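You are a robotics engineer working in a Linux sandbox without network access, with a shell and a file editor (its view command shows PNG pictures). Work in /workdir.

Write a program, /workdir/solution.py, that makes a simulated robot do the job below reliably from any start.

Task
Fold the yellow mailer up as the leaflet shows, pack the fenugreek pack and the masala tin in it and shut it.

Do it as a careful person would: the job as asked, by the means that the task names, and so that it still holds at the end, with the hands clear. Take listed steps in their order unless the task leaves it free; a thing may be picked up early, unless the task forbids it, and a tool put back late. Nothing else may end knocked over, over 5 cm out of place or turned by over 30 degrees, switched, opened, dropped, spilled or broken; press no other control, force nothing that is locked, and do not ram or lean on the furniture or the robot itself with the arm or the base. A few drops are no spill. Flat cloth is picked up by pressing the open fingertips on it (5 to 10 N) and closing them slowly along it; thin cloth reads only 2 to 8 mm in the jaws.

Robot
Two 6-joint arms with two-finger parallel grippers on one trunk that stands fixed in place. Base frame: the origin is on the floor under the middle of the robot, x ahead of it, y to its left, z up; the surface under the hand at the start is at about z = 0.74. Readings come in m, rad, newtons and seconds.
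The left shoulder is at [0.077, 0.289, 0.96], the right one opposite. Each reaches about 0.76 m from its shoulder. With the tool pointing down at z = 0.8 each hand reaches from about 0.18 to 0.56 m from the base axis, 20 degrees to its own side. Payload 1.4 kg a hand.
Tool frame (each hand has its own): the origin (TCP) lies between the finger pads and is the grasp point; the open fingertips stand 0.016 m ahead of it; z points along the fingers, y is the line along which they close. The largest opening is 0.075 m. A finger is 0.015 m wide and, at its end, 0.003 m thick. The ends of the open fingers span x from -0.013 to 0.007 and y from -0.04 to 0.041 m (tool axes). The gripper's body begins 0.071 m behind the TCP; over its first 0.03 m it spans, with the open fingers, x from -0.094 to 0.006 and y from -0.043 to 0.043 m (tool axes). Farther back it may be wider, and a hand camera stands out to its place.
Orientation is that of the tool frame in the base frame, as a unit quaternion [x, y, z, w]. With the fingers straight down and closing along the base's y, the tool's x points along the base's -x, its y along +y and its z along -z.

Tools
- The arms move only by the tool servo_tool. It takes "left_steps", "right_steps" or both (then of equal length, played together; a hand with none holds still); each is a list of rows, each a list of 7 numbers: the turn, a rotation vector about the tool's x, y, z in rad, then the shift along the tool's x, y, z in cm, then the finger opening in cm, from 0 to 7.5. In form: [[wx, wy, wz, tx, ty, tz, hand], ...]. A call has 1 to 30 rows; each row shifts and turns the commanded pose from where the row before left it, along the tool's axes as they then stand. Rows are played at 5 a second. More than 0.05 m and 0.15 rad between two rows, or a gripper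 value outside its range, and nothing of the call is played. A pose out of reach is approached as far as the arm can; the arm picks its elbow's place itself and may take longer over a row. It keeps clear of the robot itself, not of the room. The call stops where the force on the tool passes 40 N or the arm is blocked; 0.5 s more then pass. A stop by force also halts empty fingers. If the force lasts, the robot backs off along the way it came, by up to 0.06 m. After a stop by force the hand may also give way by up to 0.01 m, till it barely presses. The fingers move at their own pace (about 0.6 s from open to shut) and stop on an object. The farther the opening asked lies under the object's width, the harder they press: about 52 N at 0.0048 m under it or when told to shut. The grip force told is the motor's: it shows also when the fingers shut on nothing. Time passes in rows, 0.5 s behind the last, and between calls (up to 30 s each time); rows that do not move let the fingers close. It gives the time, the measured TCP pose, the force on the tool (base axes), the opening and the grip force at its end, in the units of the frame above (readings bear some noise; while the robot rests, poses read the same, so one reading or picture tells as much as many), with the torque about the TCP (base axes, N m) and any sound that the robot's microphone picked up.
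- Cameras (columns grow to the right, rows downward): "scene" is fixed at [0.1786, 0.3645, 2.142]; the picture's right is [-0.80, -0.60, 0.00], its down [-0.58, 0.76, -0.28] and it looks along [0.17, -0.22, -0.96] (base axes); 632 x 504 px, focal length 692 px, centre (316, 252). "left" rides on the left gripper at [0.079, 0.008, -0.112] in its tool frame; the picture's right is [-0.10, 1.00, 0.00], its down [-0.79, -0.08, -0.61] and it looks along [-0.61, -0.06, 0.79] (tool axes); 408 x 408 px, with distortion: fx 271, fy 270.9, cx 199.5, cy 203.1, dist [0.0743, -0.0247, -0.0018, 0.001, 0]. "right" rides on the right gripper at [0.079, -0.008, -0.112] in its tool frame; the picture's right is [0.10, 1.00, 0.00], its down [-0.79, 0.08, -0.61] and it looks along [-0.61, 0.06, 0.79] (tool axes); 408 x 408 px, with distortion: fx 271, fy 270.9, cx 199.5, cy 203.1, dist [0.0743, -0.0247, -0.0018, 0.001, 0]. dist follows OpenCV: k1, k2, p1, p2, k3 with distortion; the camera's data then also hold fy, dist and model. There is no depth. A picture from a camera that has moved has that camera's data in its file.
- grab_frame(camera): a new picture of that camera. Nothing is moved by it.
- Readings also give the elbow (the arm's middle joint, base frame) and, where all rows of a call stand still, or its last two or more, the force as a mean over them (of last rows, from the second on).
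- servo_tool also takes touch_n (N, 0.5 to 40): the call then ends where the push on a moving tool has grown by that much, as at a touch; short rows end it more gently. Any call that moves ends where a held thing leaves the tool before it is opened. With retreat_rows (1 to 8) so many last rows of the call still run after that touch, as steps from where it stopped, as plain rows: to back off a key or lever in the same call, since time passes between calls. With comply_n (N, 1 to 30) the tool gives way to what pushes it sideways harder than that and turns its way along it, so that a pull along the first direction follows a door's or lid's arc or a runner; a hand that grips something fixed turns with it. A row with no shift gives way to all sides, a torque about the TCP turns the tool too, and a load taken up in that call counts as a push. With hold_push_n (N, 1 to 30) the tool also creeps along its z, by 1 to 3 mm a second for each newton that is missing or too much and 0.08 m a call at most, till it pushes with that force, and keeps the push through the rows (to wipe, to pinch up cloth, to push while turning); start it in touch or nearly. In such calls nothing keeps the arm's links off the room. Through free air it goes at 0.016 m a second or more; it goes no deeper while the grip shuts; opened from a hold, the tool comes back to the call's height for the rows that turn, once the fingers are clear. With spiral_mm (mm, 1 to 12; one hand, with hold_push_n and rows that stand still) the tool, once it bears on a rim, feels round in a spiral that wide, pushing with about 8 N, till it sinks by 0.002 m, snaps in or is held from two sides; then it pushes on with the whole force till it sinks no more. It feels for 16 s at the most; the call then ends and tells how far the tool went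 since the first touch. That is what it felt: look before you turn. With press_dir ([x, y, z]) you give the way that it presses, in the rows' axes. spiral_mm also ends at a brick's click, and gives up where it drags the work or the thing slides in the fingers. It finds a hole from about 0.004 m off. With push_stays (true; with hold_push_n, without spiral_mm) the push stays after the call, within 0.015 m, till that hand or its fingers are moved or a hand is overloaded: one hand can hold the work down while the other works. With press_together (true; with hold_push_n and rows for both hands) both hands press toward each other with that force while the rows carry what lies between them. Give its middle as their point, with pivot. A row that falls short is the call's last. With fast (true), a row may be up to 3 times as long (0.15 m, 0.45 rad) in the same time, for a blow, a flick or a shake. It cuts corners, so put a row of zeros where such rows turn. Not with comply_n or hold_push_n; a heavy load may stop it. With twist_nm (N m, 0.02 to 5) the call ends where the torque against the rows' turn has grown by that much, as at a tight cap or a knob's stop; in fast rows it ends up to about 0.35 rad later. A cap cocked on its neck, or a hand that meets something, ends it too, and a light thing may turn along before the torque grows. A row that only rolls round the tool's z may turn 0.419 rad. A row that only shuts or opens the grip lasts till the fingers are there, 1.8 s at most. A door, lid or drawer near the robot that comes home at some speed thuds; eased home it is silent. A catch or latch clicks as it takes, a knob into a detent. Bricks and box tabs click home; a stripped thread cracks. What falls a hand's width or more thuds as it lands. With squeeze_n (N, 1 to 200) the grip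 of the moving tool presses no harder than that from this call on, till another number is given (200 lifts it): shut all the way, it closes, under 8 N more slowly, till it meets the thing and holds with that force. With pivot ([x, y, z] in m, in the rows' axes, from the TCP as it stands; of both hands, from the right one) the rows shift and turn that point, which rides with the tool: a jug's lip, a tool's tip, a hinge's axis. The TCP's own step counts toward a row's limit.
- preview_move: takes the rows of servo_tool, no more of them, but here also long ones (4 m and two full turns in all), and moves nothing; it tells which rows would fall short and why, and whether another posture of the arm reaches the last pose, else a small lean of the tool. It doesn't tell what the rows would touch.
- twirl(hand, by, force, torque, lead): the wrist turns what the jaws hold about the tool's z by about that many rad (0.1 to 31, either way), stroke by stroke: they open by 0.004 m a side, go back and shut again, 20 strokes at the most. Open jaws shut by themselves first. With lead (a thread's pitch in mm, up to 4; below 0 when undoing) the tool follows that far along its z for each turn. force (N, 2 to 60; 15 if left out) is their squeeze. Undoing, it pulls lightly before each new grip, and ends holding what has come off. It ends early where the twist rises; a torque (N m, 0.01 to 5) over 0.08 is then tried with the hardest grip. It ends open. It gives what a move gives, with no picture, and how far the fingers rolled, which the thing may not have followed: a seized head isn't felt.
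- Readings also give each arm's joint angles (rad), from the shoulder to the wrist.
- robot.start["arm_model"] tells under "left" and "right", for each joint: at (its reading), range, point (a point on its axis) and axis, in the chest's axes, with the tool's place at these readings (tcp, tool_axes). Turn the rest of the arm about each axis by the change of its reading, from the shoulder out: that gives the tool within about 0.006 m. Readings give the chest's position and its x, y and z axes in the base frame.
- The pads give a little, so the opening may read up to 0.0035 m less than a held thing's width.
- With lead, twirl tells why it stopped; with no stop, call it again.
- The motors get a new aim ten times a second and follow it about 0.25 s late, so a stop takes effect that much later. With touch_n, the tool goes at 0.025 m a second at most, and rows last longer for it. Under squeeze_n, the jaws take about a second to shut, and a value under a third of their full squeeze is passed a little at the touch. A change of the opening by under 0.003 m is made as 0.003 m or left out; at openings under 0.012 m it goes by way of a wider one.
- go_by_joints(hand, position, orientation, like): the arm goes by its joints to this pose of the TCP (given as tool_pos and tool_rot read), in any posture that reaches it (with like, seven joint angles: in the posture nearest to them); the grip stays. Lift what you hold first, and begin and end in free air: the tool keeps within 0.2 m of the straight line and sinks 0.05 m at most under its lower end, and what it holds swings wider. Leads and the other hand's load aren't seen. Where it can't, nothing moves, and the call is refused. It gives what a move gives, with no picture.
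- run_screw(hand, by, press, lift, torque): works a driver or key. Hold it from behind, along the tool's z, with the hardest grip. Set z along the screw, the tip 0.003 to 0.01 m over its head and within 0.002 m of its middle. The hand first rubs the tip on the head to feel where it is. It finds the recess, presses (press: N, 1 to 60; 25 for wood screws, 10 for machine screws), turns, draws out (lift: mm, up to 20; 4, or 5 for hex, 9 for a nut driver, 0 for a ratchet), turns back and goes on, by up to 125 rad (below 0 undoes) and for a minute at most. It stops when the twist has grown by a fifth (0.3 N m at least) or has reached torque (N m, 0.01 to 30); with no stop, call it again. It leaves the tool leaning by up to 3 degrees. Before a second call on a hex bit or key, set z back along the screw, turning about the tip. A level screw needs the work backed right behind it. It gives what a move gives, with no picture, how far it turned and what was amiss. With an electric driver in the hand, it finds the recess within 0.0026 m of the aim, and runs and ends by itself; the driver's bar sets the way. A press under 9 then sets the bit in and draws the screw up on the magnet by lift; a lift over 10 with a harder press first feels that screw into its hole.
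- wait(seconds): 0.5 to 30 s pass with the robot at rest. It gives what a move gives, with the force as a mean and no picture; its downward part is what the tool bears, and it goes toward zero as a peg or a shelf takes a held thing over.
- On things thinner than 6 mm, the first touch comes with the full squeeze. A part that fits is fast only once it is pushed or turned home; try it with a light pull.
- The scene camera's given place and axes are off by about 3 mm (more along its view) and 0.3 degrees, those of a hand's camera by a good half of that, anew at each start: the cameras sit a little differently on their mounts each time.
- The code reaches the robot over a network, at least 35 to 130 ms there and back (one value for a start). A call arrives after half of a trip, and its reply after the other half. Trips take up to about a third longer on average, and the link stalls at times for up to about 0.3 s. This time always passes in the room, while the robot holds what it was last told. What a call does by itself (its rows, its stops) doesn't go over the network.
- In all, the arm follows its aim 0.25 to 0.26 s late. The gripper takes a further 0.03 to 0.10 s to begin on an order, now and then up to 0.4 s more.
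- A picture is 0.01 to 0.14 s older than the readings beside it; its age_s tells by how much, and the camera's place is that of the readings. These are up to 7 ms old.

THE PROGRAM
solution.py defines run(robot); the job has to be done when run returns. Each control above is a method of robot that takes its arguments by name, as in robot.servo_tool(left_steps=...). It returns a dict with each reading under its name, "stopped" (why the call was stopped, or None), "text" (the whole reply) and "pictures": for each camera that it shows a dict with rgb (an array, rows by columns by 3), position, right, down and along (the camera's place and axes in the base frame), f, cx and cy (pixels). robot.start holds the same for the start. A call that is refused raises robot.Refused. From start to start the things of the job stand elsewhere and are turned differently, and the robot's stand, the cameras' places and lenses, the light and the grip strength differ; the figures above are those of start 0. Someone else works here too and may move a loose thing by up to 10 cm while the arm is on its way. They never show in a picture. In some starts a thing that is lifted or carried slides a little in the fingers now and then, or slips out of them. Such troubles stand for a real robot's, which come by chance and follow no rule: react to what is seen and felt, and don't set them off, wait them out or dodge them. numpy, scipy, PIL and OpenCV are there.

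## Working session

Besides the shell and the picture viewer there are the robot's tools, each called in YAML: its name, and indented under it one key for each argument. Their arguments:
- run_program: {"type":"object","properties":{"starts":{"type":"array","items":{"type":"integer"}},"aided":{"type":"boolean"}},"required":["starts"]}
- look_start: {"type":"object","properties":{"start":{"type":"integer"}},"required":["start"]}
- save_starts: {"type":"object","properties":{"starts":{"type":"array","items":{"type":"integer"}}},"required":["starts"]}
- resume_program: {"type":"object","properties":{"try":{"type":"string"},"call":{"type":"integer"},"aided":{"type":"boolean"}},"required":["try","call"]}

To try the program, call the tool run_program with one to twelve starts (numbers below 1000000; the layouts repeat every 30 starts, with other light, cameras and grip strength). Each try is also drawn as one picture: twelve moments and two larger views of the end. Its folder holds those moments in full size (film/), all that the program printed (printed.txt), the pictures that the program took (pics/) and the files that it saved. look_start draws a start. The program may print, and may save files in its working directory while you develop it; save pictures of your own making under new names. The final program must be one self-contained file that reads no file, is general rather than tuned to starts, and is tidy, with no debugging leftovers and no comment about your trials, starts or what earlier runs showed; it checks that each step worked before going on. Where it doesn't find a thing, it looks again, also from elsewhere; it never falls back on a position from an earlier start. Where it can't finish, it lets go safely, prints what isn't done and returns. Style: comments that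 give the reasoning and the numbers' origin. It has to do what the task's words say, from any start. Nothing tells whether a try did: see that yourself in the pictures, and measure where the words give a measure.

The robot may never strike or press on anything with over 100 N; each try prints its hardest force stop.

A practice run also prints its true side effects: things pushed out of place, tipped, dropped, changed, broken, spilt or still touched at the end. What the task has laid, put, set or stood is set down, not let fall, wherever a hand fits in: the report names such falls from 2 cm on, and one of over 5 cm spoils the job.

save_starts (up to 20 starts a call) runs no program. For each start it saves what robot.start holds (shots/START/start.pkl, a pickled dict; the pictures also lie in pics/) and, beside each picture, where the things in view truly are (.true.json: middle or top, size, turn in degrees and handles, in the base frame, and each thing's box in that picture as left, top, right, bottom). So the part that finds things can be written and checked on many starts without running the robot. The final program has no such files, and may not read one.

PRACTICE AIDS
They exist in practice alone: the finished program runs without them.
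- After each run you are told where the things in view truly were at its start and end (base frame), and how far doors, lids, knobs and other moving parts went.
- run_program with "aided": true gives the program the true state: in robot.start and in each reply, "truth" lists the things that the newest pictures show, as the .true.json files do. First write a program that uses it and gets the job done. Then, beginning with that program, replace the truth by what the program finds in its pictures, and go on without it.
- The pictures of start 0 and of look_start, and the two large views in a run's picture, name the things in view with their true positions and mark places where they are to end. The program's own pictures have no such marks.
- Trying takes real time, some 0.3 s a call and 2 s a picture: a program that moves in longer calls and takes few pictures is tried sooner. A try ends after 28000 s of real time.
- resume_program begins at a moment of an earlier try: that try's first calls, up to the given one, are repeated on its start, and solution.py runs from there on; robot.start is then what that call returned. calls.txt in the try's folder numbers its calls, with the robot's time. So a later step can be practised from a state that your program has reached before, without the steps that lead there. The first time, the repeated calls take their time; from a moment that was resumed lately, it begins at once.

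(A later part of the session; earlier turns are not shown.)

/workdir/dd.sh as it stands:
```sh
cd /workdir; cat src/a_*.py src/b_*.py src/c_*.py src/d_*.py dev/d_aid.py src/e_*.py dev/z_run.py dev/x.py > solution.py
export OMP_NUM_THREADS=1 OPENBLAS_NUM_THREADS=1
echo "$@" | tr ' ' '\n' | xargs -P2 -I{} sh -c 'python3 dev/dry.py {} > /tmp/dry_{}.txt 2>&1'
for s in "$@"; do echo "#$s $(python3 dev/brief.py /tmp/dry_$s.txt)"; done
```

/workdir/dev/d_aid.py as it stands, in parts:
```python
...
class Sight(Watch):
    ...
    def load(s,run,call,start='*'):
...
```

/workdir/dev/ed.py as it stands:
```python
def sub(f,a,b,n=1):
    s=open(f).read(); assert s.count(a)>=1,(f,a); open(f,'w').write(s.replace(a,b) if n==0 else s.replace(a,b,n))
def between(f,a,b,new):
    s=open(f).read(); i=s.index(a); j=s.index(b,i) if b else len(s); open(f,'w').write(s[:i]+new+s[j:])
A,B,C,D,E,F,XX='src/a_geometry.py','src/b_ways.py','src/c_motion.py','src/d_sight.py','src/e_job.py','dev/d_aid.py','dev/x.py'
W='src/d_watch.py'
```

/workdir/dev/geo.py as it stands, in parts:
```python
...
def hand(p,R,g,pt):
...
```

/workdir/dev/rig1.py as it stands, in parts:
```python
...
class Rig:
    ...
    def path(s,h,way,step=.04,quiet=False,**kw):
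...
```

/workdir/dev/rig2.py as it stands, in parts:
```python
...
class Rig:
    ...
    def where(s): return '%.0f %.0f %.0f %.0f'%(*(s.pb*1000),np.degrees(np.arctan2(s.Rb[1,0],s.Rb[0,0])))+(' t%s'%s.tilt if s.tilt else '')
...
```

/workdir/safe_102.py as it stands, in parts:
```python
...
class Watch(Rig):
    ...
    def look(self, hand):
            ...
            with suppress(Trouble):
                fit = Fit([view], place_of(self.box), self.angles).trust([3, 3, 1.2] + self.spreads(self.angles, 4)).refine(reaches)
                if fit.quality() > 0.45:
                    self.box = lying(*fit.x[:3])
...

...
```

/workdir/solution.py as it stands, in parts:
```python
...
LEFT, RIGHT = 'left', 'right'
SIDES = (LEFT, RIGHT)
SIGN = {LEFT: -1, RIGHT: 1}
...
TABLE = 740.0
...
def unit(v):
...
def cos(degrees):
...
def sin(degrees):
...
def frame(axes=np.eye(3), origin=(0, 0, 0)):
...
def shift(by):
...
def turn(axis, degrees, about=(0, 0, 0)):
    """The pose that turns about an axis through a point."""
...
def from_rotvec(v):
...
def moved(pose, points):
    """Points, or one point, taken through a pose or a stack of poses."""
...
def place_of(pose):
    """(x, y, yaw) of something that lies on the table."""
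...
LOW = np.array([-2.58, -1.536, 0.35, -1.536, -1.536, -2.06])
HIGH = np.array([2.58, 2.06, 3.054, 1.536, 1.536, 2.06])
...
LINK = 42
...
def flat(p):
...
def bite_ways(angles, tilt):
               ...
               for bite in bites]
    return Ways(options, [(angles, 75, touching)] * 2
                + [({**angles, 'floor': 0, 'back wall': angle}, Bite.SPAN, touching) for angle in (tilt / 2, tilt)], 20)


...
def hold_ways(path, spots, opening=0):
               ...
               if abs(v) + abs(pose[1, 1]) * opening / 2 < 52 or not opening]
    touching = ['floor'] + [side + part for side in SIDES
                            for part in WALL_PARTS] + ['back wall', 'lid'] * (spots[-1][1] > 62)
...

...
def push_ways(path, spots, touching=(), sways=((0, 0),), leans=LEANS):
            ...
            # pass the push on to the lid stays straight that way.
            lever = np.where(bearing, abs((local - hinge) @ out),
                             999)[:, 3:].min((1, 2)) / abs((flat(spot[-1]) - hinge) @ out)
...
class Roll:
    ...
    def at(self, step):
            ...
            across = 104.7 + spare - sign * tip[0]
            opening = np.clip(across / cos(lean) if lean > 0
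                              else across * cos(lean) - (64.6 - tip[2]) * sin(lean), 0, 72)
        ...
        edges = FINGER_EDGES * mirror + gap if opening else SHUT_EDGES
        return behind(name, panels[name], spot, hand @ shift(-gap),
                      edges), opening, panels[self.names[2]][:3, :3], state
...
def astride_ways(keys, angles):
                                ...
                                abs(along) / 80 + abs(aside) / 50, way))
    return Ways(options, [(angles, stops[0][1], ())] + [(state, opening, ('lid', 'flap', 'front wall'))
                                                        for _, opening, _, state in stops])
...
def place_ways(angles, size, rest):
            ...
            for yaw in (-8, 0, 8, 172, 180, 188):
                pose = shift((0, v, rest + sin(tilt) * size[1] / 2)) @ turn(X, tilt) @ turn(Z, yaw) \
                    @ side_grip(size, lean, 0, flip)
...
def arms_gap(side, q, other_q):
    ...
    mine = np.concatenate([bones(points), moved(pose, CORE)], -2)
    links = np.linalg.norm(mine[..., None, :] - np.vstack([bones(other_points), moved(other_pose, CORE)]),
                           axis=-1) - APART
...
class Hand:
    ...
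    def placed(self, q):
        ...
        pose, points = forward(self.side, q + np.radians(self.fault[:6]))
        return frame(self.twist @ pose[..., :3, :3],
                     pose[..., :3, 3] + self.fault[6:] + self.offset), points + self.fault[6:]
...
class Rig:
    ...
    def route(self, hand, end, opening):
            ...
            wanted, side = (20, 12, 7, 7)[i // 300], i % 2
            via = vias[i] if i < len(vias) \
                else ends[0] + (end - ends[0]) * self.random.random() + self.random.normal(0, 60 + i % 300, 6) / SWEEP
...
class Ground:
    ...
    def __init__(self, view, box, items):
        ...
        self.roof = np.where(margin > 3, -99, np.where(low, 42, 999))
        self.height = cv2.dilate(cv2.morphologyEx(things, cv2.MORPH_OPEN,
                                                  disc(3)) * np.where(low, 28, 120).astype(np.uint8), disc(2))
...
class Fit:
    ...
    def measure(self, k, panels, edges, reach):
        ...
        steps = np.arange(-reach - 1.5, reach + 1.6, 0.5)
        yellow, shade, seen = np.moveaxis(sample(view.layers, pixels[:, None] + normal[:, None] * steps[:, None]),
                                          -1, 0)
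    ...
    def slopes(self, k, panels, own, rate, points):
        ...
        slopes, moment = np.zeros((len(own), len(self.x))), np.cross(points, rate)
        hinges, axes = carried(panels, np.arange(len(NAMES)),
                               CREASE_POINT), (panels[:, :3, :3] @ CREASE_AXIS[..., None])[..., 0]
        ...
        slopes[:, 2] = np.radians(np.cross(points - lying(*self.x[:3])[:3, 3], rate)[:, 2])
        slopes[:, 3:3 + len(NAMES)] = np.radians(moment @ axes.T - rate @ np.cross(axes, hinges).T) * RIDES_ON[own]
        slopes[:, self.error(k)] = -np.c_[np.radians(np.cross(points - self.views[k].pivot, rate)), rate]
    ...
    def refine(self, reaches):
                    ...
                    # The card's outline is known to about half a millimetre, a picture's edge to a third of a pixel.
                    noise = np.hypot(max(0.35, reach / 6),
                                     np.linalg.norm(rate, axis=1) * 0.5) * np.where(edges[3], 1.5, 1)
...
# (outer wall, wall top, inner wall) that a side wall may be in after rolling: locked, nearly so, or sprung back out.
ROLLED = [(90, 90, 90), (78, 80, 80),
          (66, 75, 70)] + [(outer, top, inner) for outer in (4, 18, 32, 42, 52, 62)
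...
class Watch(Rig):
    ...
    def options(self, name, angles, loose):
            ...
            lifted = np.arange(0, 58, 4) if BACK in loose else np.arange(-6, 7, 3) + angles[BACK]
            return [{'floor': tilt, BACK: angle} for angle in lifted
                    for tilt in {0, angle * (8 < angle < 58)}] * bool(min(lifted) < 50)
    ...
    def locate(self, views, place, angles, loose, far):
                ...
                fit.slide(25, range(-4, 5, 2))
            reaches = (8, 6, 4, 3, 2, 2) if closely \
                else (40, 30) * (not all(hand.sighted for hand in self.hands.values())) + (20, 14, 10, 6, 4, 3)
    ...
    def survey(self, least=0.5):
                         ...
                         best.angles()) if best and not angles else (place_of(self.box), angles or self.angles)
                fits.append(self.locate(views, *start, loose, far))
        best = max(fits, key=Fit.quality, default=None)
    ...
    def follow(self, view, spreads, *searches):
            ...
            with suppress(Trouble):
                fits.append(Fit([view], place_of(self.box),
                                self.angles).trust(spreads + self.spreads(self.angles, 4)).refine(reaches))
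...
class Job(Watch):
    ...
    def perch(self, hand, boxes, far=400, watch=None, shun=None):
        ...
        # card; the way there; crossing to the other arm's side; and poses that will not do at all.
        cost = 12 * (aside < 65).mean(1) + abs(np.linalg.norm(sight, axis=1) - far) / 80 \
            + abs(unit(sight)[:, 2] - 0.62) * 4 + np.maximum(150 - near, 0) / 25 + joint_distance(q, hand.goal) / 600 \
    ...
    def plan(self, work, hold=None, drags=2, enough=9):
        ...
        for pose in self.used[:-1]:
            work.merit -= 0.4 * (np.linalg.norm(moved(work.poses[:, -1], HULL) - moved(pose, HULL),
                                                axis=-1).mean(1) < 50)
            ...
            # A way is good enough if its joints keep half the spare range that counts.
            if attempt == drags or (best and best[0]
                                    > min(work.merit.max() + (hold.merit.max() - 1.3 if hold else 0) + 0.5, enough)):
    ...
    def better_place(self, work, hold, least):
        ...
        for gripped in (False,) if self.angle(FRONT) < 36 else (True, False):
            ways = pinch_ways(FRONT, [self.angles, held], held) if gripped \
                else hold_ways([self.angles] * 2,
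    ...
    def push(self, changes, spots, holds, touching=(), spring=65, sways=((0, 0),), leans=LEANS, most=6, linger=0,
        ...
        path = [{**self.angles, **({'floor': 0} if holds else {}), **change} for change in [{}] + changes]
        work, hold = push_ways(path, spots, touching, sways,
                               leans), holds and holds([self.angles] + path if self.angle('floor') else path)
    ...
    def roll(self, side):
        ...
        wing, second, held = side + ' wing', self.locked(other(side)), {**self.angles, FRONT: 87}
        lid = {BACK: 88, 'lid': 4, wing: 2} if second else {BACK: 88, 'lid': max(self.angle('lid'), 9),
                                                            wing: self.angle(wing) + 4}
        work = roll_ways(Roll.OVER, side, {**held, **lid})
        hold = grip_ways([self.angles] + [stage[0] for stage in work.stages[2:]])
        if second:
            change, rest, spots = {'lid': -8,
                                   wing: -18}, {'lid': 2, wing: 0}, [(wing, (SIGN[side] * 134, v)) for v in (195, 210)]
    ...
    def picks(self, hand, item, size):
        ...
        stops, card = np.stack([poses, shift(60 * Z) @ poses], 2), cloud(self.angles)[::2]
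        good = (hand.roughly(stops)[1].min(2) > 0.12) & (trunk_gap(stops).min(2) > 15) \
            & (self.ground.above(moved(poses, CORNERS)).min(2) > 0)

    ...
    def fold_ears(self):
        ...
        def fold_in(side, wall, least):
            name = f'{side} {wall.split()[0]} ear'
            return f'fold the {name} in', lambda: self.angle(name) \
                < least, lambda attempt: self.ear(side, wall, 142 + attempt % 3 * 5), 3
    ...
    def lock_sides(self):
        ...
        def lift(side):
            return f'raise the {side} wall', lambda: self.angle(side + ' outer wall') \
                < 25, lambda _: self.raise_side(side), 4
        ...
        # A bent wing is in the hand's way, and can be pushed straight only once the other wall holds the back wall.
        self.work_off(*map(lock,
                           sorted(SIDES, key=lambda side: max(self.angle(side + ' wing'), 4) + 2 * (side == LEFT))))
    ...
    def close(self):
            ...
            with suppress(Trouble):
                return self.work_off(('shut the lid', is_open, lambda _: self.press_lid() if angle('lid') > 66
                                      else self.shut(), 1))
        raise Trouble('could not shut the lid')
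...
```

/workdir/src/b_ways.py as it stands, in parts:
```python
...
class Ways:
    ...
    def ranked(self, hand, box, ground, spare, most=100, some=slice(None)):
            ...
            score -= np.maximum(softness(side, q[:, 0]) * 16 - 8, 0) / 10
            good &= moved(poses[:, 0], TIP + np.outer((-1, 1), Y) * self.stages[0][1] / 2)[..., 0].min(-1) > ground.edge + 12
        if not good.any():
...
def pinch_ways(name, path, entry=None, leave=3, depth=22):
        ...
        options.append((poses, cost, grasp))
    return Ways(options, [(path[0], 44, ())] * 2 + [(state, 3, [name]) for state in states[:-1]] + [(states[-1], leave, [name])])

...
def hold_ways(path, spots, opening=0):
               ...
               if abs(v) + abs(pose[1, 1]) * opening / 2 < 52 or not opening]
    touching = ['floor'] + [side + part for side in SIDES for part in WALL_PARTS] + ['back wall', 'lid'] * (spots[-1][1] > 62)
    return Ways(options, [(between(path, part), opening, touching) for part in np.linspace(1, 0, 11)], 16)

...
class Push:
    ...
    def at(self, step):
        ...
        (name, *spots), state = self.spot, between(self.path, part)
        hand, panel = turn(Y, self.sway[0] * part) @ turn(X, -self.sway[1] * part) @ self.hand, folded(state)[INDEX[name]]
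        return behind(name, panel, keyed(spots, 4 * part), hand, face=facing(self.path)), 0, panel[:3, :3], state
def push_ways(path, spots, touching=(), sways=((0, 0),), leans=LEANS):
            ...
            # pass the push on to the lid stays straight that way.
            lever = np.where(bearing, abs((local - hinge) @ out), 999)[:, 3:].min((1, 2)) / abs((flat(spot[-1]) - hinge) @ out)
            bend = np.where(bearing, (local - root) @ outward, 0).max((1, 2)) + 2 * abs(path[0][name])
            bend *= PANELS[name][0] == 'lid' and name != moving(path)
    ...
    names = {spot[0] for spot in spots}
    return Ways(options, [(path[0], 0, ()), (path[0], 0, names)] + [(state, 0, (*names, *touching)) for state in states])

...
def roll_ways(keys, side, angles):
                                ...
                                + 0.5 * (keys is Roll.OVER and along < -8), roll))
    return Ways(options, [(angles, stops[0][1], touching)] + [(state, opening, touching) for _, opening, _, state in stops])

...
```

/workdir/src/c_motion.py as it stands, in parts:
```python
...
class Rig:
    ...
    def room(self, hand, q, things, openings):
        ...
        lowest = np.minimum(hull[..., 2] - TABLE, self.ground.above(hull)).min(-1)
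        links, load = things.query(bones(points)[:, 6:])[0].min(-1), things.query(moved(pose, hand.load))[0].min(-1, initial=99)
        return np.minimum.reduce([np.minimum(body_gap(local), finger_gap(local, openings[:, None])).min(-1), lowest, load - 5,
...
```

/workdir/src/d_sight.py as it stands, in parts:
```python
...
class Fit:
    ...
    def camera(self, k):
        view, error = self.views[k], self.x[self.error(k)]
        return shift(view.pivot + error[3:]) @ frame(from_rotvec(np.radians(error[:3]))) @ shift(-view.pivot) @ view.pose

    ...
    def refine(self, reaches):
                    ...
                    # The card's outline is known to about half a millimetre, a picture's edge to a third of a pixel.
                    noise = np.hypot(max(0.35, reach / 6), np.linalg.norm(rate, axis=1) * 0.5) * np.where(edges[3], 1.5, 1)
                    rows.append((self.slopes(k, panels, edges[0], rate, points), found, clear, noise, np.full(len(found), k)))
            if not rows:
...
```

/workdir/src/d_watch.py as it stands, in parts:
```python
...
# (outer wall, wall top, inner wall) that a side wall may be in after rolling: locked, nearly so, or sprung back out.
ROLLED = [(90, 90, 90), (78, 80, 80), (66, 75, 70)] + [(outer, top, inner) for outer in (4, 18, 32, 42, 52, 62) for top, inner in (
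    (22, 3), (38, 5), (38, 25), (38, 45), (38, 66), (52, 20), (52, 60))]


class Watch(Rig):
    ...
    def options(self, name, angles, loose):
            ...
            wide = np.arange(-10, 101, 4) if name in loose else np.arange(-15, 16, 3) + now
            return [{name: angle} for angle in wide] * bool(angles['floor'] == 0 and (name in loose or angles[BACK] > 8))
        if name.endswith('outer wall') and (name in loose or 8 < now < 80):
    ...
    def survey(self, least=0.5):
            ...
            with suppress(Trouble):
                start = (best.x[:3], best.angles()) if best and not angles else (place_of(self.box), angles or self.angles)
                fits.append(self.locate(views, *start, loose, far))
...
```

```bash
cd /workdir; cp /tmp/dry_13.txt /tmp/old_13.txt; cp /tmp/dry_25.txt /tmp/old_25.txt; cat > /tmp/e6.py <<'E'
exec(open('dev/ed.py').read())
def rep(f,start,new,count=1):
    """replace count physical lines beginning at the line that starts so; new is indented like it"""
    L=open(f).read().split('\n'); k=[i for i,l in enumerate(L) if l.strip().startswith(start)]; assert len(k)==1,(start,k); i=k[0]
    p=L[i][:len(L[i])-len(L[i].lstrip())]; L[i:i+count]=[p+l for l in new.split('\n')]; open(f,'w').write('\n'.join(L))
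rep(B,"good &= moved(poses[:, 0], TIP","tips = moved(poses[:, 0], TIP + np.outer((-1, 1), Y) * self.stages[0][1] / 2)\ngood &= tips[..., 0].min(-1) > ground.edge + 12")
rep(B,"return Ways(options, [(angles, 75, touching)] * 2","levered = [({**angles, 'floor': 0, 'back wall': angle}, Bite.SPAN, touching) for angle in (tilt / 2, tilt)]\nreturn Ways(options, [(angles, 75, touching)] * 2 + levered, 20)")
rep(B,"return Ways(options, [(path[0], 44, ())] * 2","pinched = [(state, 3, [name]) for state in states[:-1]]\nreturn Ways(options, [(path[0], 44, ())] * 2 + pinched + [(states[-1], leave, [name])])")
rep(B,"touching = ['floor'] + [side + part","touching = ['floor'] + [side + part for side in SIDES for part in WALL_PARTS]\ntouching += ['back wall', 'lid'] * (spots[-1][1] > 62)")
rep(B,"hand, panel = turn(Y, self.sway","hand = turn(Y, self.sway[0] * part) @ turn(X, -self.sway[1] * part) @ self.hand\npanel = folded(state)[INDEX[name]]")
rep(B,"lever = np.where(bearing","lever = np.where(bearing, abs((local - hinge) @ out), 999)[:, 3:].min((1, 2))\nlever /= abs((flat(spot[-1]) - hinge) @ out)")
rep(B,"return Ways(options, [(path[0], 0, ()), (path[0], 0, names)]","pushed = [(state, 0, (*names, *touching)) for state in states]\nreturn Ways(options, [(path[0], 0, ()), (path[0], 0, names)] + pushed)")
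rep(B,"opening = np.clip(across / cos(lean)","opening = across / cos(lean) if lean > 0 else across * cos(lean) - (64.6 - tip[2]) * sin(lean)\nopening = np.clip(opening, 0, 72)")
rep(B,"return behind(name, panels[name], spot, hand @","pose = behind(name, panels[name], spot, hand @ shift(-gap), edges)\nreturn pose, opening, panels[self.names[2]][:3, :3], state")
rep(B,"return Ways(options, [(angles, stops[0][1], touching)]","stages = [(state, opening, touching) for _, opening, _, state in stops]\nreturn Ways(options, [(angles, stops[0][1], touching)] + stages)")
rep(B,"return Ways(options, [(angles, stops[0][1], ())]","stages = [(state, opening, ('lid', 'flap', 'front wall')) for _, opening, _, state in stops]\nreturn Ways(options, [(angles, stops[0][1], ())] + stages)")
rep(B,"pose = shift((0, v, rest + sin(tilt)","item = shift((0, v, rest + sin(tilt) * size[1] / 2)) @ turn(X, tilt) @ turn(Z, yaw)\npose = item @ side_grip(size, lean, 0, flip)")
rep(B,"links = np.linalg.norm(mine[","theirs = np.vstack([bones(other_points), moved(other_pose, CORE)])\nlinks = np.linalg.norm(mine[..., None, :] - theirs, axis=-1) - APART")
rep(C,"return frame(self.twist @ pose[..., :3, :3]","pose = frame(self.twist @ pose[..., :3, :3], pose[..., :3, 3] + self.fault[6:] + self.offset)\nreturn pose, points + self.fault[6:]")
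rep(C,"links, load = things.query","links = things.query(bones(points)[:, 6:])[0].min(-1)\nload = things.query(moved(pose, hand.load))[0].min(-1, initial=99)\ncard = np.minimum(body_gap(local), finger_gap(local, openings[:, None])).min(-1)\nspare = np.minimum(q - LOW, HIGH - q).min(-1)\nreturn np.minimum.reduce([card, lowest, load - 5, links - LINK, trunk_gap(pose) + 5, spare * 300,",3)
rep(C,"via = vias[i] if i < len(vias)","if i < len(vias):\n    via = vias[i]\nelse:\n    via = ends[0] + (end - ends[0]) * self.random.random() + self.random.normal(0, 60 + i % 300, 6) / SWEEP")
rep(D,"self.height = cv2.dilate(","solid = cv2.morphologyEx(things, cv2.MORPH_OPEN, disc(3))\nself.height = cv2.dilate(solid * np.where(low, 28, 120).astype(np.uint8), disc(2))")
rep(D,"return shift(view.pivot + error[3:])","axes = from_rotvec(np.radians(error[:3]))\nreturn shift(view.pivot + error[3:]) @ frame(axes) @ shift(-view.pivot) @ view.pose")
rep(D,"yellow, shade, seen = np.moveaxis(","profiles = sample(view.layers, pixels[:, None] + normal[:, None] * steps[:, None])\nyellow, shade, seen = np.moveaxis(profiles, -1, 0)")
rep(D,"hinges, axes = carried(","anchors = carried(panels, np.arange(len(NAMES)), CREASE_POINT)\naxes = (panels[:, :3, :3] @ CREASE_AXIS[..., None])[..., 0]"); sub(D,"np.cross(axes, hinges)","np.cross(axes, anchors)")
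rep(D,"noise = np.hypot(max(0.35","noise = np.hypot(max(0.35, reach / 6), np.linalg.norm(rate, axis=1) * 0.5)\nnoise *= np.where(edges[3], 1.5, 1)")
rep(W,"ROLLED = ","ROLLED = [(90, 90, 90), (78, 80, 80), (66, 75, 70)]\nROLLED += [(outer, top, inner) for outer in (4, 18, 32, 42, 52, 62)\n           for top, inner in ((22, 3), (38, 5), (38, 25), (38, 45), (38, 66), (52, 20), (52, 60))]",2)
rep(W,"return [{'floor': tilt, BACK: angle}","rocked = [{'floor': tilt, BACK: angle} for angle in lifted for tilt in {0, angle * (8 < angle < 58)}]\nreturn rocked if min(lifted) < 50 else []")
rep(W,"return [{name: angle} for angle in wide]","unsure = angles['floor'] == 0 and (name in loose or angles[BACK] > 8)\nreturn [{name: angle} for angle in wide] if unsure else []")
rep(W,"reaches = (8, 6, 4, 3, 2, 2) if closely","sighted = all(hand.sighted for hand in self.hands.values())\nreaches = (8, 6, 4, 3, 2, 2) if closely else (40, 30) * (not sighted) + (20, 14, 10, 6, 4, 3)")
rep(W,"start = (best.x[:3], best.angles()) if","place, state = place_of(self.box), angles or self.angles\nif best and not angles:\n    place, state = best.x[:3], best.angles()"); sub(W,"self.locate(views, *start, loose, far)","self.locate(views, place, state, loose, far)")
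rep(W,"fits.append(Fit([view], place_of(self.box)","fit = Fit([view], place_of(self.box), self.angles)\nfits.append(fit.trust(spreads + self.spreads(self.angles, 4)).refine(reaches))")
rep(E,"cost = 12 * (aside < 65)","""cost = (12 * (aside < 65).mean(1)
        + abs(np.linalg.norm(sight, axis=1) - far) / 80
        + abs(unit(sight)[:, 2] - 0.62) * 4
        + np.maximum(150 - near, 0) / 25
        + joint_distance(q, hand.goal) / 600
        + np.maximum((poses[:, 1, 3] - target[1]) * SIGN[hand.side] + 100, 0) / 10
        + 99 * ((self.ground.above(hull).min(-1) < 30) | (hull[..., 2].min(-1) < TABLE + 60)
                | (links[..., 1].min(-1) < -560)))""",4)
rep(E,"work.merit -= 0.4 * (","apart = np.linalg.norm(moved(work.poses[:, -1], HULL) - moved(pose, HULL), axis=-1).mean(1)\nwork.merit -= 0.4 * (apart < 50)")
rep(E,"if attempt == drags or (best","wanted = work.merit.max() + (hold.merit.max() - 1.3 if hold else 0) + 0.5\nif attempt == drags or (best and best[0] > min(wanted, enough)):")
rep(E,"ways = pinch_ways(FRONT, [self.angles, held]","spots = [(u, v, abs(u) / 250 + abs(v - 45) / 300) for u in (-50, 0, 50) for v in grounded]\nways = pinch_ways(FRONT, [self.angles, held], held) if gripped else hold_ways([self.angles] * 2, spots)",2)
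rep(E,"work, hold = push_ways(path, spots","work = push_ways(path, spots, touching, sways, leans)\nhold = holds and holds([self.angles] + path if self.angle('floor') else path)")
rep(E,"lid = {BACK: 88, 'lid': 4, wing: 2}","lid = {'lid': 4, wing: 2} if second else {'lid': max(self.angle('lid'), 9), wing: self.angle(wing) + 4}"); sub(E,"{**held, **lid}","{**held, BACK: 88, **lid}")
rep(E,"change, rest, spots = {'lid': -8","change, rest = {'lid': -8, wing: -18}, {'lid': 2, wing: 0}\nspots = [(wing, (SIGN[side] * 134, v)) for v in (195, 210)]")
rep(E,"good = (hand.roughly(stops)[1].min(2)","good = (hand.roughly(stops)[1].min(2) > 0.12) & (trunk_gap(stops).min(2) > 15)\ngood &= self.ground.above(moved(poses, CORNERS)).min(2) > 0")
rep(E,"return f'fold the {name} in'","return (f'fold the {name} in', lambda: self.angle(name) < least,\n        lambda attempt: self.ear(side, wall, 142 + attempt % 3 * 5), 3)")
rep(E,"return f'raise the {side} wall'","return (f'raise the {side} wall', lambda: self.angle(side + ' outer wall') < 25,\n        lambda _: self.raise_side(side), 4)")
rep(E,"self.work_off(*map(lock,","order = sorted(SIDES, key=lambda side: max(self.angle(side + ' wing'), 4) + 2 * (side == LEFT))\nself.work_off(*map(lock, order))")
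rep(E,"return self.work_off(('shut the lid'","return self.work_off(('shut the lid', is_open,\n                      lambda _: self.press_lid() if angle('lid') > 66 else self.shut(), 1))")
E
python3 /tmp/e6.py && sh dd.sh 13 25 >/dev/null 2>&1; for s in 13 25; do diff /tmp/old_$s.txt /tmp/dry_$s.txt | head -6; tail -1 /tmp/dry_$s.txt; done; python3 build.py; grep -n "def room" -A14 solution.py; grep -niE "trial|earlier run|start [0-9]|open\(|pickle|truth|debug|note\(" solution.py; cp solution.py /tmp/clean_115.py; cp -r src /tmp/src_115
```

```text
90c90
< dry ok 1199 s sim, 165 s cpu
---
> dry ok 1199 s sim, 200 s cpu
dry ok 1199 s sim, 200 s cpu
87c87
< dry ok 1183 s sim, 158 s cpu
---
> dry ok 1183 s sim, 188 s cpu
dry ok 1183 s sim, 188 s cpu
2502 lines 138274 bytes; long: []
1006:    def room(self, hand, q, things, openings):
1007-        """Clearance (mm) of an arm in these postures from things (a tree of points), table, trunk and the other arm."""
1008-        pose, points = hand.placed(q)
1009-        local = moved(inverse(pose), things.data).astype(np.float32)
1010-        hull = moved(pose, np.vstack([CORNERS, finger_points(openings.max()), hand.load]))
1011-        lowest = np.minimum(hull[..., 2] - TABLE, self.ground.above(hull)).min(-1)
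1012-        links = things.query(bones(points)[:, 6:])[0].min(-1)
1013-        load = things.query(moved(pose, hand.load))[0].min(-1, initial=99)
1014-        card = np.minimum(body_gap(local), finger_gap(local, openings[:, None])).min(-1)
1015-        spare = np.minimum(q - LOW, HIGH - q).min(-1)
1016-        return np.minimum.reduce([card, lowest, load - 5, links - LINK, trunk_gap(pose) + 5, spare * 300,
1017-                                  arms_gap(hand.side, q, self.hands[other(hand.side)].q)])
1018-
1019-    def route(self, hand, end, opening):
1020-        """Straight legs in joint space to a posture.  Trees of legs grow from both ends till they meet, first toward
1648:        """Take a fit for the truth.  The blank lies either on its floor or on its lid, and a locked wall is square."""
2426:        def is_open():
```

```bash
cd /workdir; cat > /tmp/eq.py <<'E'
import pickle,numpy as np
out=[]
for f in ('/tmp/clean_114.py','/workdir/solution.py'):
    G={}; exec(open(f).read(),G); r=[]
    for s in (0,8):
        st=pickle.load(open('/workdir/shots/%d/start.pkl'%s,'rb'))
        class R:
            start=st
            def grab_frame(self,camera): return st
        g=G['Job'](R()); v=g.view('scene'); g.box=G['lying'](*G['find_blank'](v)[1]); g.ground=G['Ground'](v,g.box,[]); g.loose={'back wall','lid','left outer wall','left wall top'}
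        fit=g.survey(0); f2=g.follow(v,[8,8,3],(6,4,3,2,2)); r+=[fit.x,f2.x,g.ground.height.sum(),np.ravel(G['ROLLED'])]
    out.append(np.hstack(r))
print(len(out[0]),abs(out[0]-out[1]).max())
E
python3 /tmp/eq.py; cmp solution.py /tmp/clean_115.py && echo clean
```

```text
400 0.0
clean
```

```bash
cd /workdir; cmp solution.py /tmp/clean_115.py && echo same; wc -l solution.py; python3 -c "import ast;ast.parse(open('solution.py').read());print('ok')"; ls runs | tail -5; cat /tmp/chk.py; cat /tmp/c2.py
```

```text
same
2501 solution.py
ok
114_start157
114_start158
114_start159
114_start160
114_start161
import sys,glob,cv2,numpy as np,json
run=sys.argv[1]; rows=[]
def look(f):
    im=cv2.imread(f); h=cv2.cvtColor(im,cv2.COLOR_BGR2HSV).astype(int); H,S,V=h[...,0],h[...,1],h[...,2]
    y=((H>15)&(H<32)&(S>150)&(V>50)).astype(np.uint8); y=cv2.morphologyEx(y,cv2.MORPH_OPEN,np.ones((3,3),np.uint8)); y=cv2.morphologyEx(y,cv2.MORPH_CLOSE,np.ones((7,7),np.uint8))
    j=json.load(open(f[:-3]+'json')); j=j.get('camera',j); p=np.array([.39,.17,.77])-j['position']; c=np.array([p@j['right'],p@j['down']])/(p@j['along'])*j['f']+(j['cx'],j['cy'])
    n,l,st,ce=cv2.connectedComponentsWithStats(y); ks=[k for k in range(1,n) if st[k,4]>700]
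    if not ks: return None
    k=min(ks,key=lambda k:np.linalg.norm(ce[k]-c)); m=np.zeros_like(y); cv2.fillConvexPoly(m,cv2.convexHull(cv2.findNonZero((l==k).astype(np.uint8))),1)
    g=(((H>33)&(H<85)&(S>60))*m).sum(); r=((((H<9)|(H>170))&(S>90))*m).sum()
    x,yy=(st[k,:2]+st[k,2:4]/2).astype(int); crop=cv2.resize(cv2.copyMakeBorder(im,70,70,70,70,0)[yy+10:yy+130,x+10:x+130],(200,200),interpolation=cv2.INTER_CUBIC)
    return crop,g,r,f.split('/')[-1][:3]
for d in sorted(glob.glob('runs/%s_start*'%run)):
    fs=sorted(glob.glob(d+'/pics/*_scene.png'),key=lambda f:int(f.split('/')[-1].split('_')[0])); a=[x for x in map(look,fs[len(fs)//2:]) if x]
    t=[max(a,key=lambda x:x[1]),[x for x in a if x[2]>40][-1],a[-1]]
    im=np.hstack([x[0] for x in t])
    for i,x in enumerate(t): cv2.putText(im,(d[-3:]+' ' if i==0 else '')+'#'+x[3],(200*i+3,14),0,.5,(255,0,0),2)
    rows.append(im)
rows+=[0*rows[0]]*(len(rows)%2); cv2.imwrite('v/a.png',np.vstack([np.hstack(rows[i:i+2]) for i in range(0,len(rows),2)]))
import glob,cv2,numpy as np
def pics(s,cam): return sorted(glob.glob('runs/114_start%d/pics/*_%s.png'%(s,cam)),key=lambda f:int(f.split('/')[-1].split('_')[0]))
def t(f):
    im=cv2.resize(cv2.imread(f)[60:380,130:610],(390,260)); cv2.putText(im,f.split('start')[1],(3,14),0,.5,(255,0,0),2); return im
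a=[pics(154,'scene')[-4],pics(155,'scene')[-4],pics(155,'scene')[-3]]
sc=pics(153,'scene'); tm={int(l.split()[0]):float(l.split()[1]) for l in open('runs/114_start153/calls.txt') if l[0].isdigit()}
print([f.split('/')[-1][:3] for f in sc[-24:]])
b=[f for f in sc if 540<int(f.split('/')[-1].split('_')[0])<625][:9]
ims=[t(f) for f in a+b]; ims+=[0*ims[0]]*(-len(ims)%3)
cv2.imwrite('v/a.png',np.vstack([np.hstack(ims[i:i+3]) for i in range(0,len(ims),3)]))
```

run_program:
  starts: [162,163,164,165,166,167,168,169,170,171,172,173]

```text
start 162: the program ran to its end; ended at 1482 s after 754 calls; force stops 1, the hardest at 40 N; side effects: none; picture: runs/115_start162/film.png
truly, at the start (base frame, m): yellow mailer middle [0.466, 0.091, 0.741], turned -75.0 degrees; fenugreek pack middle [0.631, -0.26, 0.758], turned -79.0 degrees; yellow mailer inside top [0.469, 0.092, 0.743], turned -75.0 degrees; masala tin middle [0.539, -0.278, 0.758], turned -79.0 degrees; yellow mailer front wall middle [0.376, 0.067, 0.741], turned to 0.0 degrees (shut 90.0, open 0.0); yellow mailer left front ear middle [0.344, 0.19, 0.741], turned to -0.0 degrees (shut 90.0, open 0.0); yellow mailer right front ear middle [0.41, -0.056, 0.741], turned to -0.0 degrees (shut 90.0, open 0.0); yellow mailer left outer wall middle [0.431, 0.221, 0.741], turned to 0.0 degrees (shut 90.0, open 0.0); yellow mailer left wall top middle [0.422, 0.255, 0.741], turned to 0.0 degrees (shut 90.0, open 0.0); yellow mailer left inner wall middle [0.413, 0.288, 0.741], turned to 0.0 degrees (shut 90.0, open 0.0); yellow mailer right outer wall middle [0.5, -0.04, 0.741], turned to 0.0 degrees (shut 90.0, open 0.0); yellow mailer back wall middle [0.556, 0.115, 0.741], turned to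 -0.0 degrees (shut 90.0, open 0.0); yellow mailer right wall top middle [0.509, -0.073, 0.741], turned to 0.0 degrees (shut 90.0, open 0.0); yellow mailer left back ear middle [0.521, 0.237, 0.741], turned to 0.0 degrees (shut 90.0, open 0.0); yellow mailer right inner wall middle [0.518, -0.107, 0.741], turned to 0.0 degrees (shut 90.0, open 0.0); yellow mailer right back ear middle [0.587, -0.009, 0.741], turned to 0.0 degrees (shut 90.0, open 0.0)
truly, at the end (base frame, m): yellow mailer right wall top middle [0.377, 0.001, 0.805], turned to 87.6 degrees (shut 90.0, open 0.0); yellow mailer right lid wing middle [0.384, 0.008, 0.779], turned to 93.1 degrees (shut 90.0, open 0.0); yellow mailer right outer wall middle [0.374, -0.001, 0.773], turned to 89.6 degrees (shut 90.0, open 0.0); yellow mailer right inner wall middle [0.379, 0.004, 0.774], turned to 91.8 degrees (shut 90.0, open 0.0); yellow mailer back wall middle [0.491, 0.027, 0.773], turned to 91.1 degrees (shut 90.0, open 0.0); yellow mailer lid middle [0.449, 0.07, 0.802], turned to 91.1 degrees (shut 90.0, open 0.0); yellow mailer left wall top middle [0.521, 0.14, 0.805], turned to 89.1 degrees (shut 90.0, open 0.0); yellow mailer front wall middle [0.406, 0.115, 0.773], turned to 89.3 degrees (shut 90.0, open 0.0); yellow mailer tuck flap middle [0.408, 0.113, 0.772], turned to 88.5 degrees (shut 90.0, open 0.0); yellow mailer left lid wing middle [0.516, 0.134, 0.779], turned to 89.3 degrees (shut 90.0, open 0.0); yellow mailer left inner wall middle [0.519, 0.137, 0.774], turned to 90.2 degrees (shut 90.0, open 0.0); yellow mailer left outer wall middle [0.524, 0.142, 0.773], turned to 89.6 degrees (shut 90.0, open 0.0); bamboo board middle [0.592, -0.269, 0.744], turned -79.0 degrees
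truly, parts that move: yellow mailer front wall turns from 90 (shut) to 0 (open) degrees: 0 at the start, 0 to 139.2 on the way, 89.3 at the end; yellow mailer left front ear turns from 90 (shut) to 0 (open) degrees: -0 at the start, -6.7 to 140.3 on the way, 89.5 at the end; yellow mailer right front ear turns from 90 (shut) to 0 (open) degrees: -0 at the start, -6.7 to 145.7 on the way, 89.5 at the end; yellow mailer left outer wall turns from 90 (shut) to 0 (open) degrees: 0 at the start, -0.3 to 90.4 on the way, 89.6 at the end; yellow mailer left wall top turns from 90 (shut) to 0 (open) degrees: 0 at the start, 0 to 98.1 on the way, 89.1 at the end; yellow mailer left inner wall turns from 90 (shut) to 0 (open) degrees: 0 at the start, -0.2 to 108.6 on the way, 90.2 at the end; yellow mailer right outer wall turns from 90 (shut) to 0 (open) degrees: 0 at the start, 0 to 90.4 on the way, 89.6 at the end; yellow mailer back wall turns from 90 (shut) to 0 (open) degrees: -0 at the start, -0 to 145.1 on the way, 91.1 at the end
Step: lift the back wall
Step: lift the front wall
Step: lift the lid
Step: stand the back wall up
Step: fold the left front ear in
Step: fold the left back ear in
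Broken off: the left arm was stopped: stopped in row 5 (left hand): the force on the tool passed its limit at 40 N (the readings are from after the stop); the commanded pose is now the measured one
Step: fold the right front ear in
Step: fold the left back ear in, once more
Step: fold the right back ear in
Step: fold the right front ear in, once more
Step: fold the right back ear in, once more
Step: raise the right wall
Step: raise the left wall
Step: lock the right wall
Step: lock the left wall
Step: pack the fenugreek pack
Step: pack the masala tin
Step: fold the right wing
Step: fold the left wing
Step: bend the flap
Step: shut the lid
The mailer is folded, packed and shut.

start 163: the program ran to its end; ended at 1613 s after 841 calls; force stops 0; side effects: none; picture: runs/115_start163/film.png
truly, at the start (base frame, m): yellow mailer middle [0.293, 0.254, 0.741], turned -91.0 degrees; fenugreek pack middle [0.415, -0.17, 0.758], turned 179.0 degrees; yellow mailer inside top [0.297, 0.254, 0.743], turned -91.0 degrees; masala tin middle [0.416, -0.076, 0.758], turned 179.0 degrees; yellow t-shirt middle [0.533, -0.39, 0.772], its own corners (two of the hem, then the upper outer ends) [[0.454, -0.395, 0.741], [0.526, -0.387, 0.741], [0.582, -0.489, 0.741], [0.478, -0.313, 0.741]], the middle of its top edge [0.617, -0.414, 0.745], 21% lying open; yellow mailer back wall middle [0.386, 0.252, 0.741], turned to -0.0 degrees (shut 90.0, open 0.0); yellow mailer front wall middle [0.2, 0.255, 0.741], turned to 0.0 degrees (shut 90.0, open 0.0); yellow mailer right outer wall middle [0.29, 0.119, 0.741], turned to 0.0 degrees (shut 90.0, open 0.0); yellow mailer right back ear middle [0.382, 0.124, 0.741], turned to 0.0 degrees (shut 90.0, open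 0.0); yellow mailer left outer wall middle [0.296, 0.389, 0.741], turned to 0.0 degrees (shut 90.0, open 0.0); yellow mailer left back ear middle [0.387, 0.379, 0.741], turned to 0.0 degrees (shut 90.0, open 0.0); yellow mailer lid middle [0.477, 0.25, 0.741], turned to -0.0 degrees (shut 90.0, open 0.0); yellow mailer right wall top middle [0.29, 0.084, 0.741], turned to 0.0 degrees (shut 90.0, open 0.0); yellow mailer right front ear middle [0.199, 0.128, 0.741], turned to -0.0 degrees (shut 90.0, open 0.0); yellow mailer left front ear middle [0.204, 0.383, 0.741], turned to -0.0 degrees (shut 90.0, open 0.0); yellow mailer left wall top middle [0.296, 0.423, 0.741], turned to 0.0 degrees (shut 90.0, open 0.0)
truly, at the end (base frame, m): yellow mailer middle [0.427, 0.322, 0.741], turned -136.0 degrees; yellow mailer front wall middle [0.384, 0.366, 0.773], turned to 89.3 degrees (shut 90.0, open 0.0); yellow mailer tuck flap middle [0.386, 0.364, 0.772], turned to 88.4 degrees (shut 90.0, open 0.0); yellow mailer lid middle [0.427, 0.322, 0.802], turned to 91.2 degrees (shut 90.0, open 0.0); yellow mailer right wall top middle [0.355, 0.252, 0.805], turned to 87.1 degrees (shut 90.0, open 0.0); yellow mailer left wall top middle [0.498, 0.392, 0.805], turned to 80.5 degrees (shut 90.0, open 0.0); bamboo board middle [0.445, -0.144, 0.744], turned 161.0 degrees; yellow mailer right lid wing middle [0.362, 0.257, 0.779], turned to 90.8 degrees (shut 90.0, open 0.0); yellow mailer right inner wall middle [0.358, 0.254, 0.774], turned to 92.2 degrees (shut 90.0, open 0.0); yellow mailer right outer wall middle [0.353, 0.249, 0.773], turned to 89.6 degrees (shut 90.0, open 0.0); yellow mailer left lid wing middle [0.493, 0.386, 0.779], turned to 89.1 degrees (shut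 90.0, open 0.0); yellow mailer left inner wall middle [0.496, 0.389, 0.775], turned to 98.8 degrees (shut 90.0, open 0.0); yellow mailer left outer wall middle [0.501, 0.394, 0.773], turned to 89.6 degrees (shut 90.0, open 0.0); yellow mailer back wall middle [0.47, 0.278, 0.773], turned to 91.0 degrees (shut 90.0, open 0.0); mailer leaflet middle [0.741, 0.273, 0.873], turned -82.0 degrees
truly, parts that move: yellow mailer back wall turns from 90 (shut) to 0 (open) degrees: -0 at the start, -0 to 144.9 on the way, 91 at the end; yellow mailer front wall turns from 90 (shut) to 0 (open) degrees: 0 at the start, 0 to 138.9 on the way, 89.3 at the end; yellow mailer right outer wall turns from 90 (shut) to 0 (open) degrees: 0 at the start, -3.2 to 90.4 on the way, 89.6 at the end; yellow mailer right back ear turns from 90 (shut) to 0 (open) degrees: 0 at the start, -19.9 to 148.8 on the way, 89.5 at the end; yellow mailer left outer wall turns from 90 (shut) to 0 (open) degrees: 0 at the start, -3.2 to 90.4 on the way, 89.6 at the end; yellow mailer left back ear turns from 90 (shut) to 0 (open) degrees: 0 at the start, -19.9 to 139.1 on the way, 89.5 at the end; yellow mailer lid turns from 90 (shut) to 0 (open) degrees: -0 at the start, -4.2 to 91.3 on the way, 91.2 at the end; yellow mailer right wall top turns from 90 (shut) to 0 (open) degrees: 0 at the start, 0 to 98.7 on the way, 87.1 at the end
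Step: lift the back wall
Step: lift the front wall
Step: lift the front wall, once more
Step: lift the front wall, once more
Step: lift the front wall, once more
Step: stand the front wall up
Step: lift the lid
Step: stand the back wall up
Step: fold the left front ear in
Step: fold the left back ear in
Step: fold the right front ear in
Step: fold the right back ear in
Step: fold the right back ear in, once more
Step: raise the right wall
Step: raise the left wall
Step: lock the right wall
Step: lock the left wall
Step: pack the fenugreek pack
Step: pack the masala tin
Step: fold the right wing
Step: fold the left wing
Step: fold the right wing, once more
Step: bend the flap
Step: shut the lid
The mailer is folded, packed and shut.

start 164: the program ran to its end; ended at 1777 s after 930 calls; force stops 0; side effects: none; picture: runs/115_start164/film.png
truly, at the start (base frame, m): yellow mailer middle [0.416, 0.345, 0.741], turned -95.0 degrees; fenugreek pack middle [0.427, 0.004, 0.758], turned 14.0 degrees; yellow mailer inside top [0.419, 0.344, 0.743], turned -95.0 degrees; masala tin middle [0.45, -0.087, 0.758], turned 14.0 degrees; yellow mailer front wall middle [0.323, 0.353, 0.741], turned to 0.0 degrees (shut 90.0, open 0.0); yellow mailer left front ear middle [0.336, 0.48, 0.741], turned to -0.0 degrees (shut 90.0, open 0.0); yellow mailer right front ear middle [0.312, 0.226, 0.741], turned to -0.0 degrees (shut 90.0, open 0.0); yellow mailer left outer wall middle [0.428, 0.479, 0.741], turned to 0.0 degrees (shut 90.0, open 0.0); yellow mailer right outer wall middle [0.403, 0.21, 0.741], turned to 0.0 degrees (shut 90.0, open 0.0); yellow mailer left wall top middle [0.431, 0.514, 0.741], turned to 0.0 degrees (shut 90.0, open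 0.0); yellow mailer back wall middle [0.508, 0.336, 0.741], turned to -0.0 degrees (shut 90.0, open 0.0); yellow mailer right wall top middle [0.4, 0.175, 0.741], turned to 0.0 degrees (shut 90.0, open 0.0); yellow mailer left inner wall middle [0.435, 0.548, 0.741], turned to 0.0 degrees (shut 90.0, open 0.0); yellow mailer left back ear middle [0.519, 0.463, 0.741], turned to 0.0 degrees (shut 90.0, open 0.0); yellow mailer right back ear middle [0.495, 0.209, 0.741], turned to 0.0 degrees (shut 90.0, open 0.0); yellow mailer right inner wall middle [0.396, 0.141, 0.741], turned to 0.0 degrees (shut 90.0, open 0.0)
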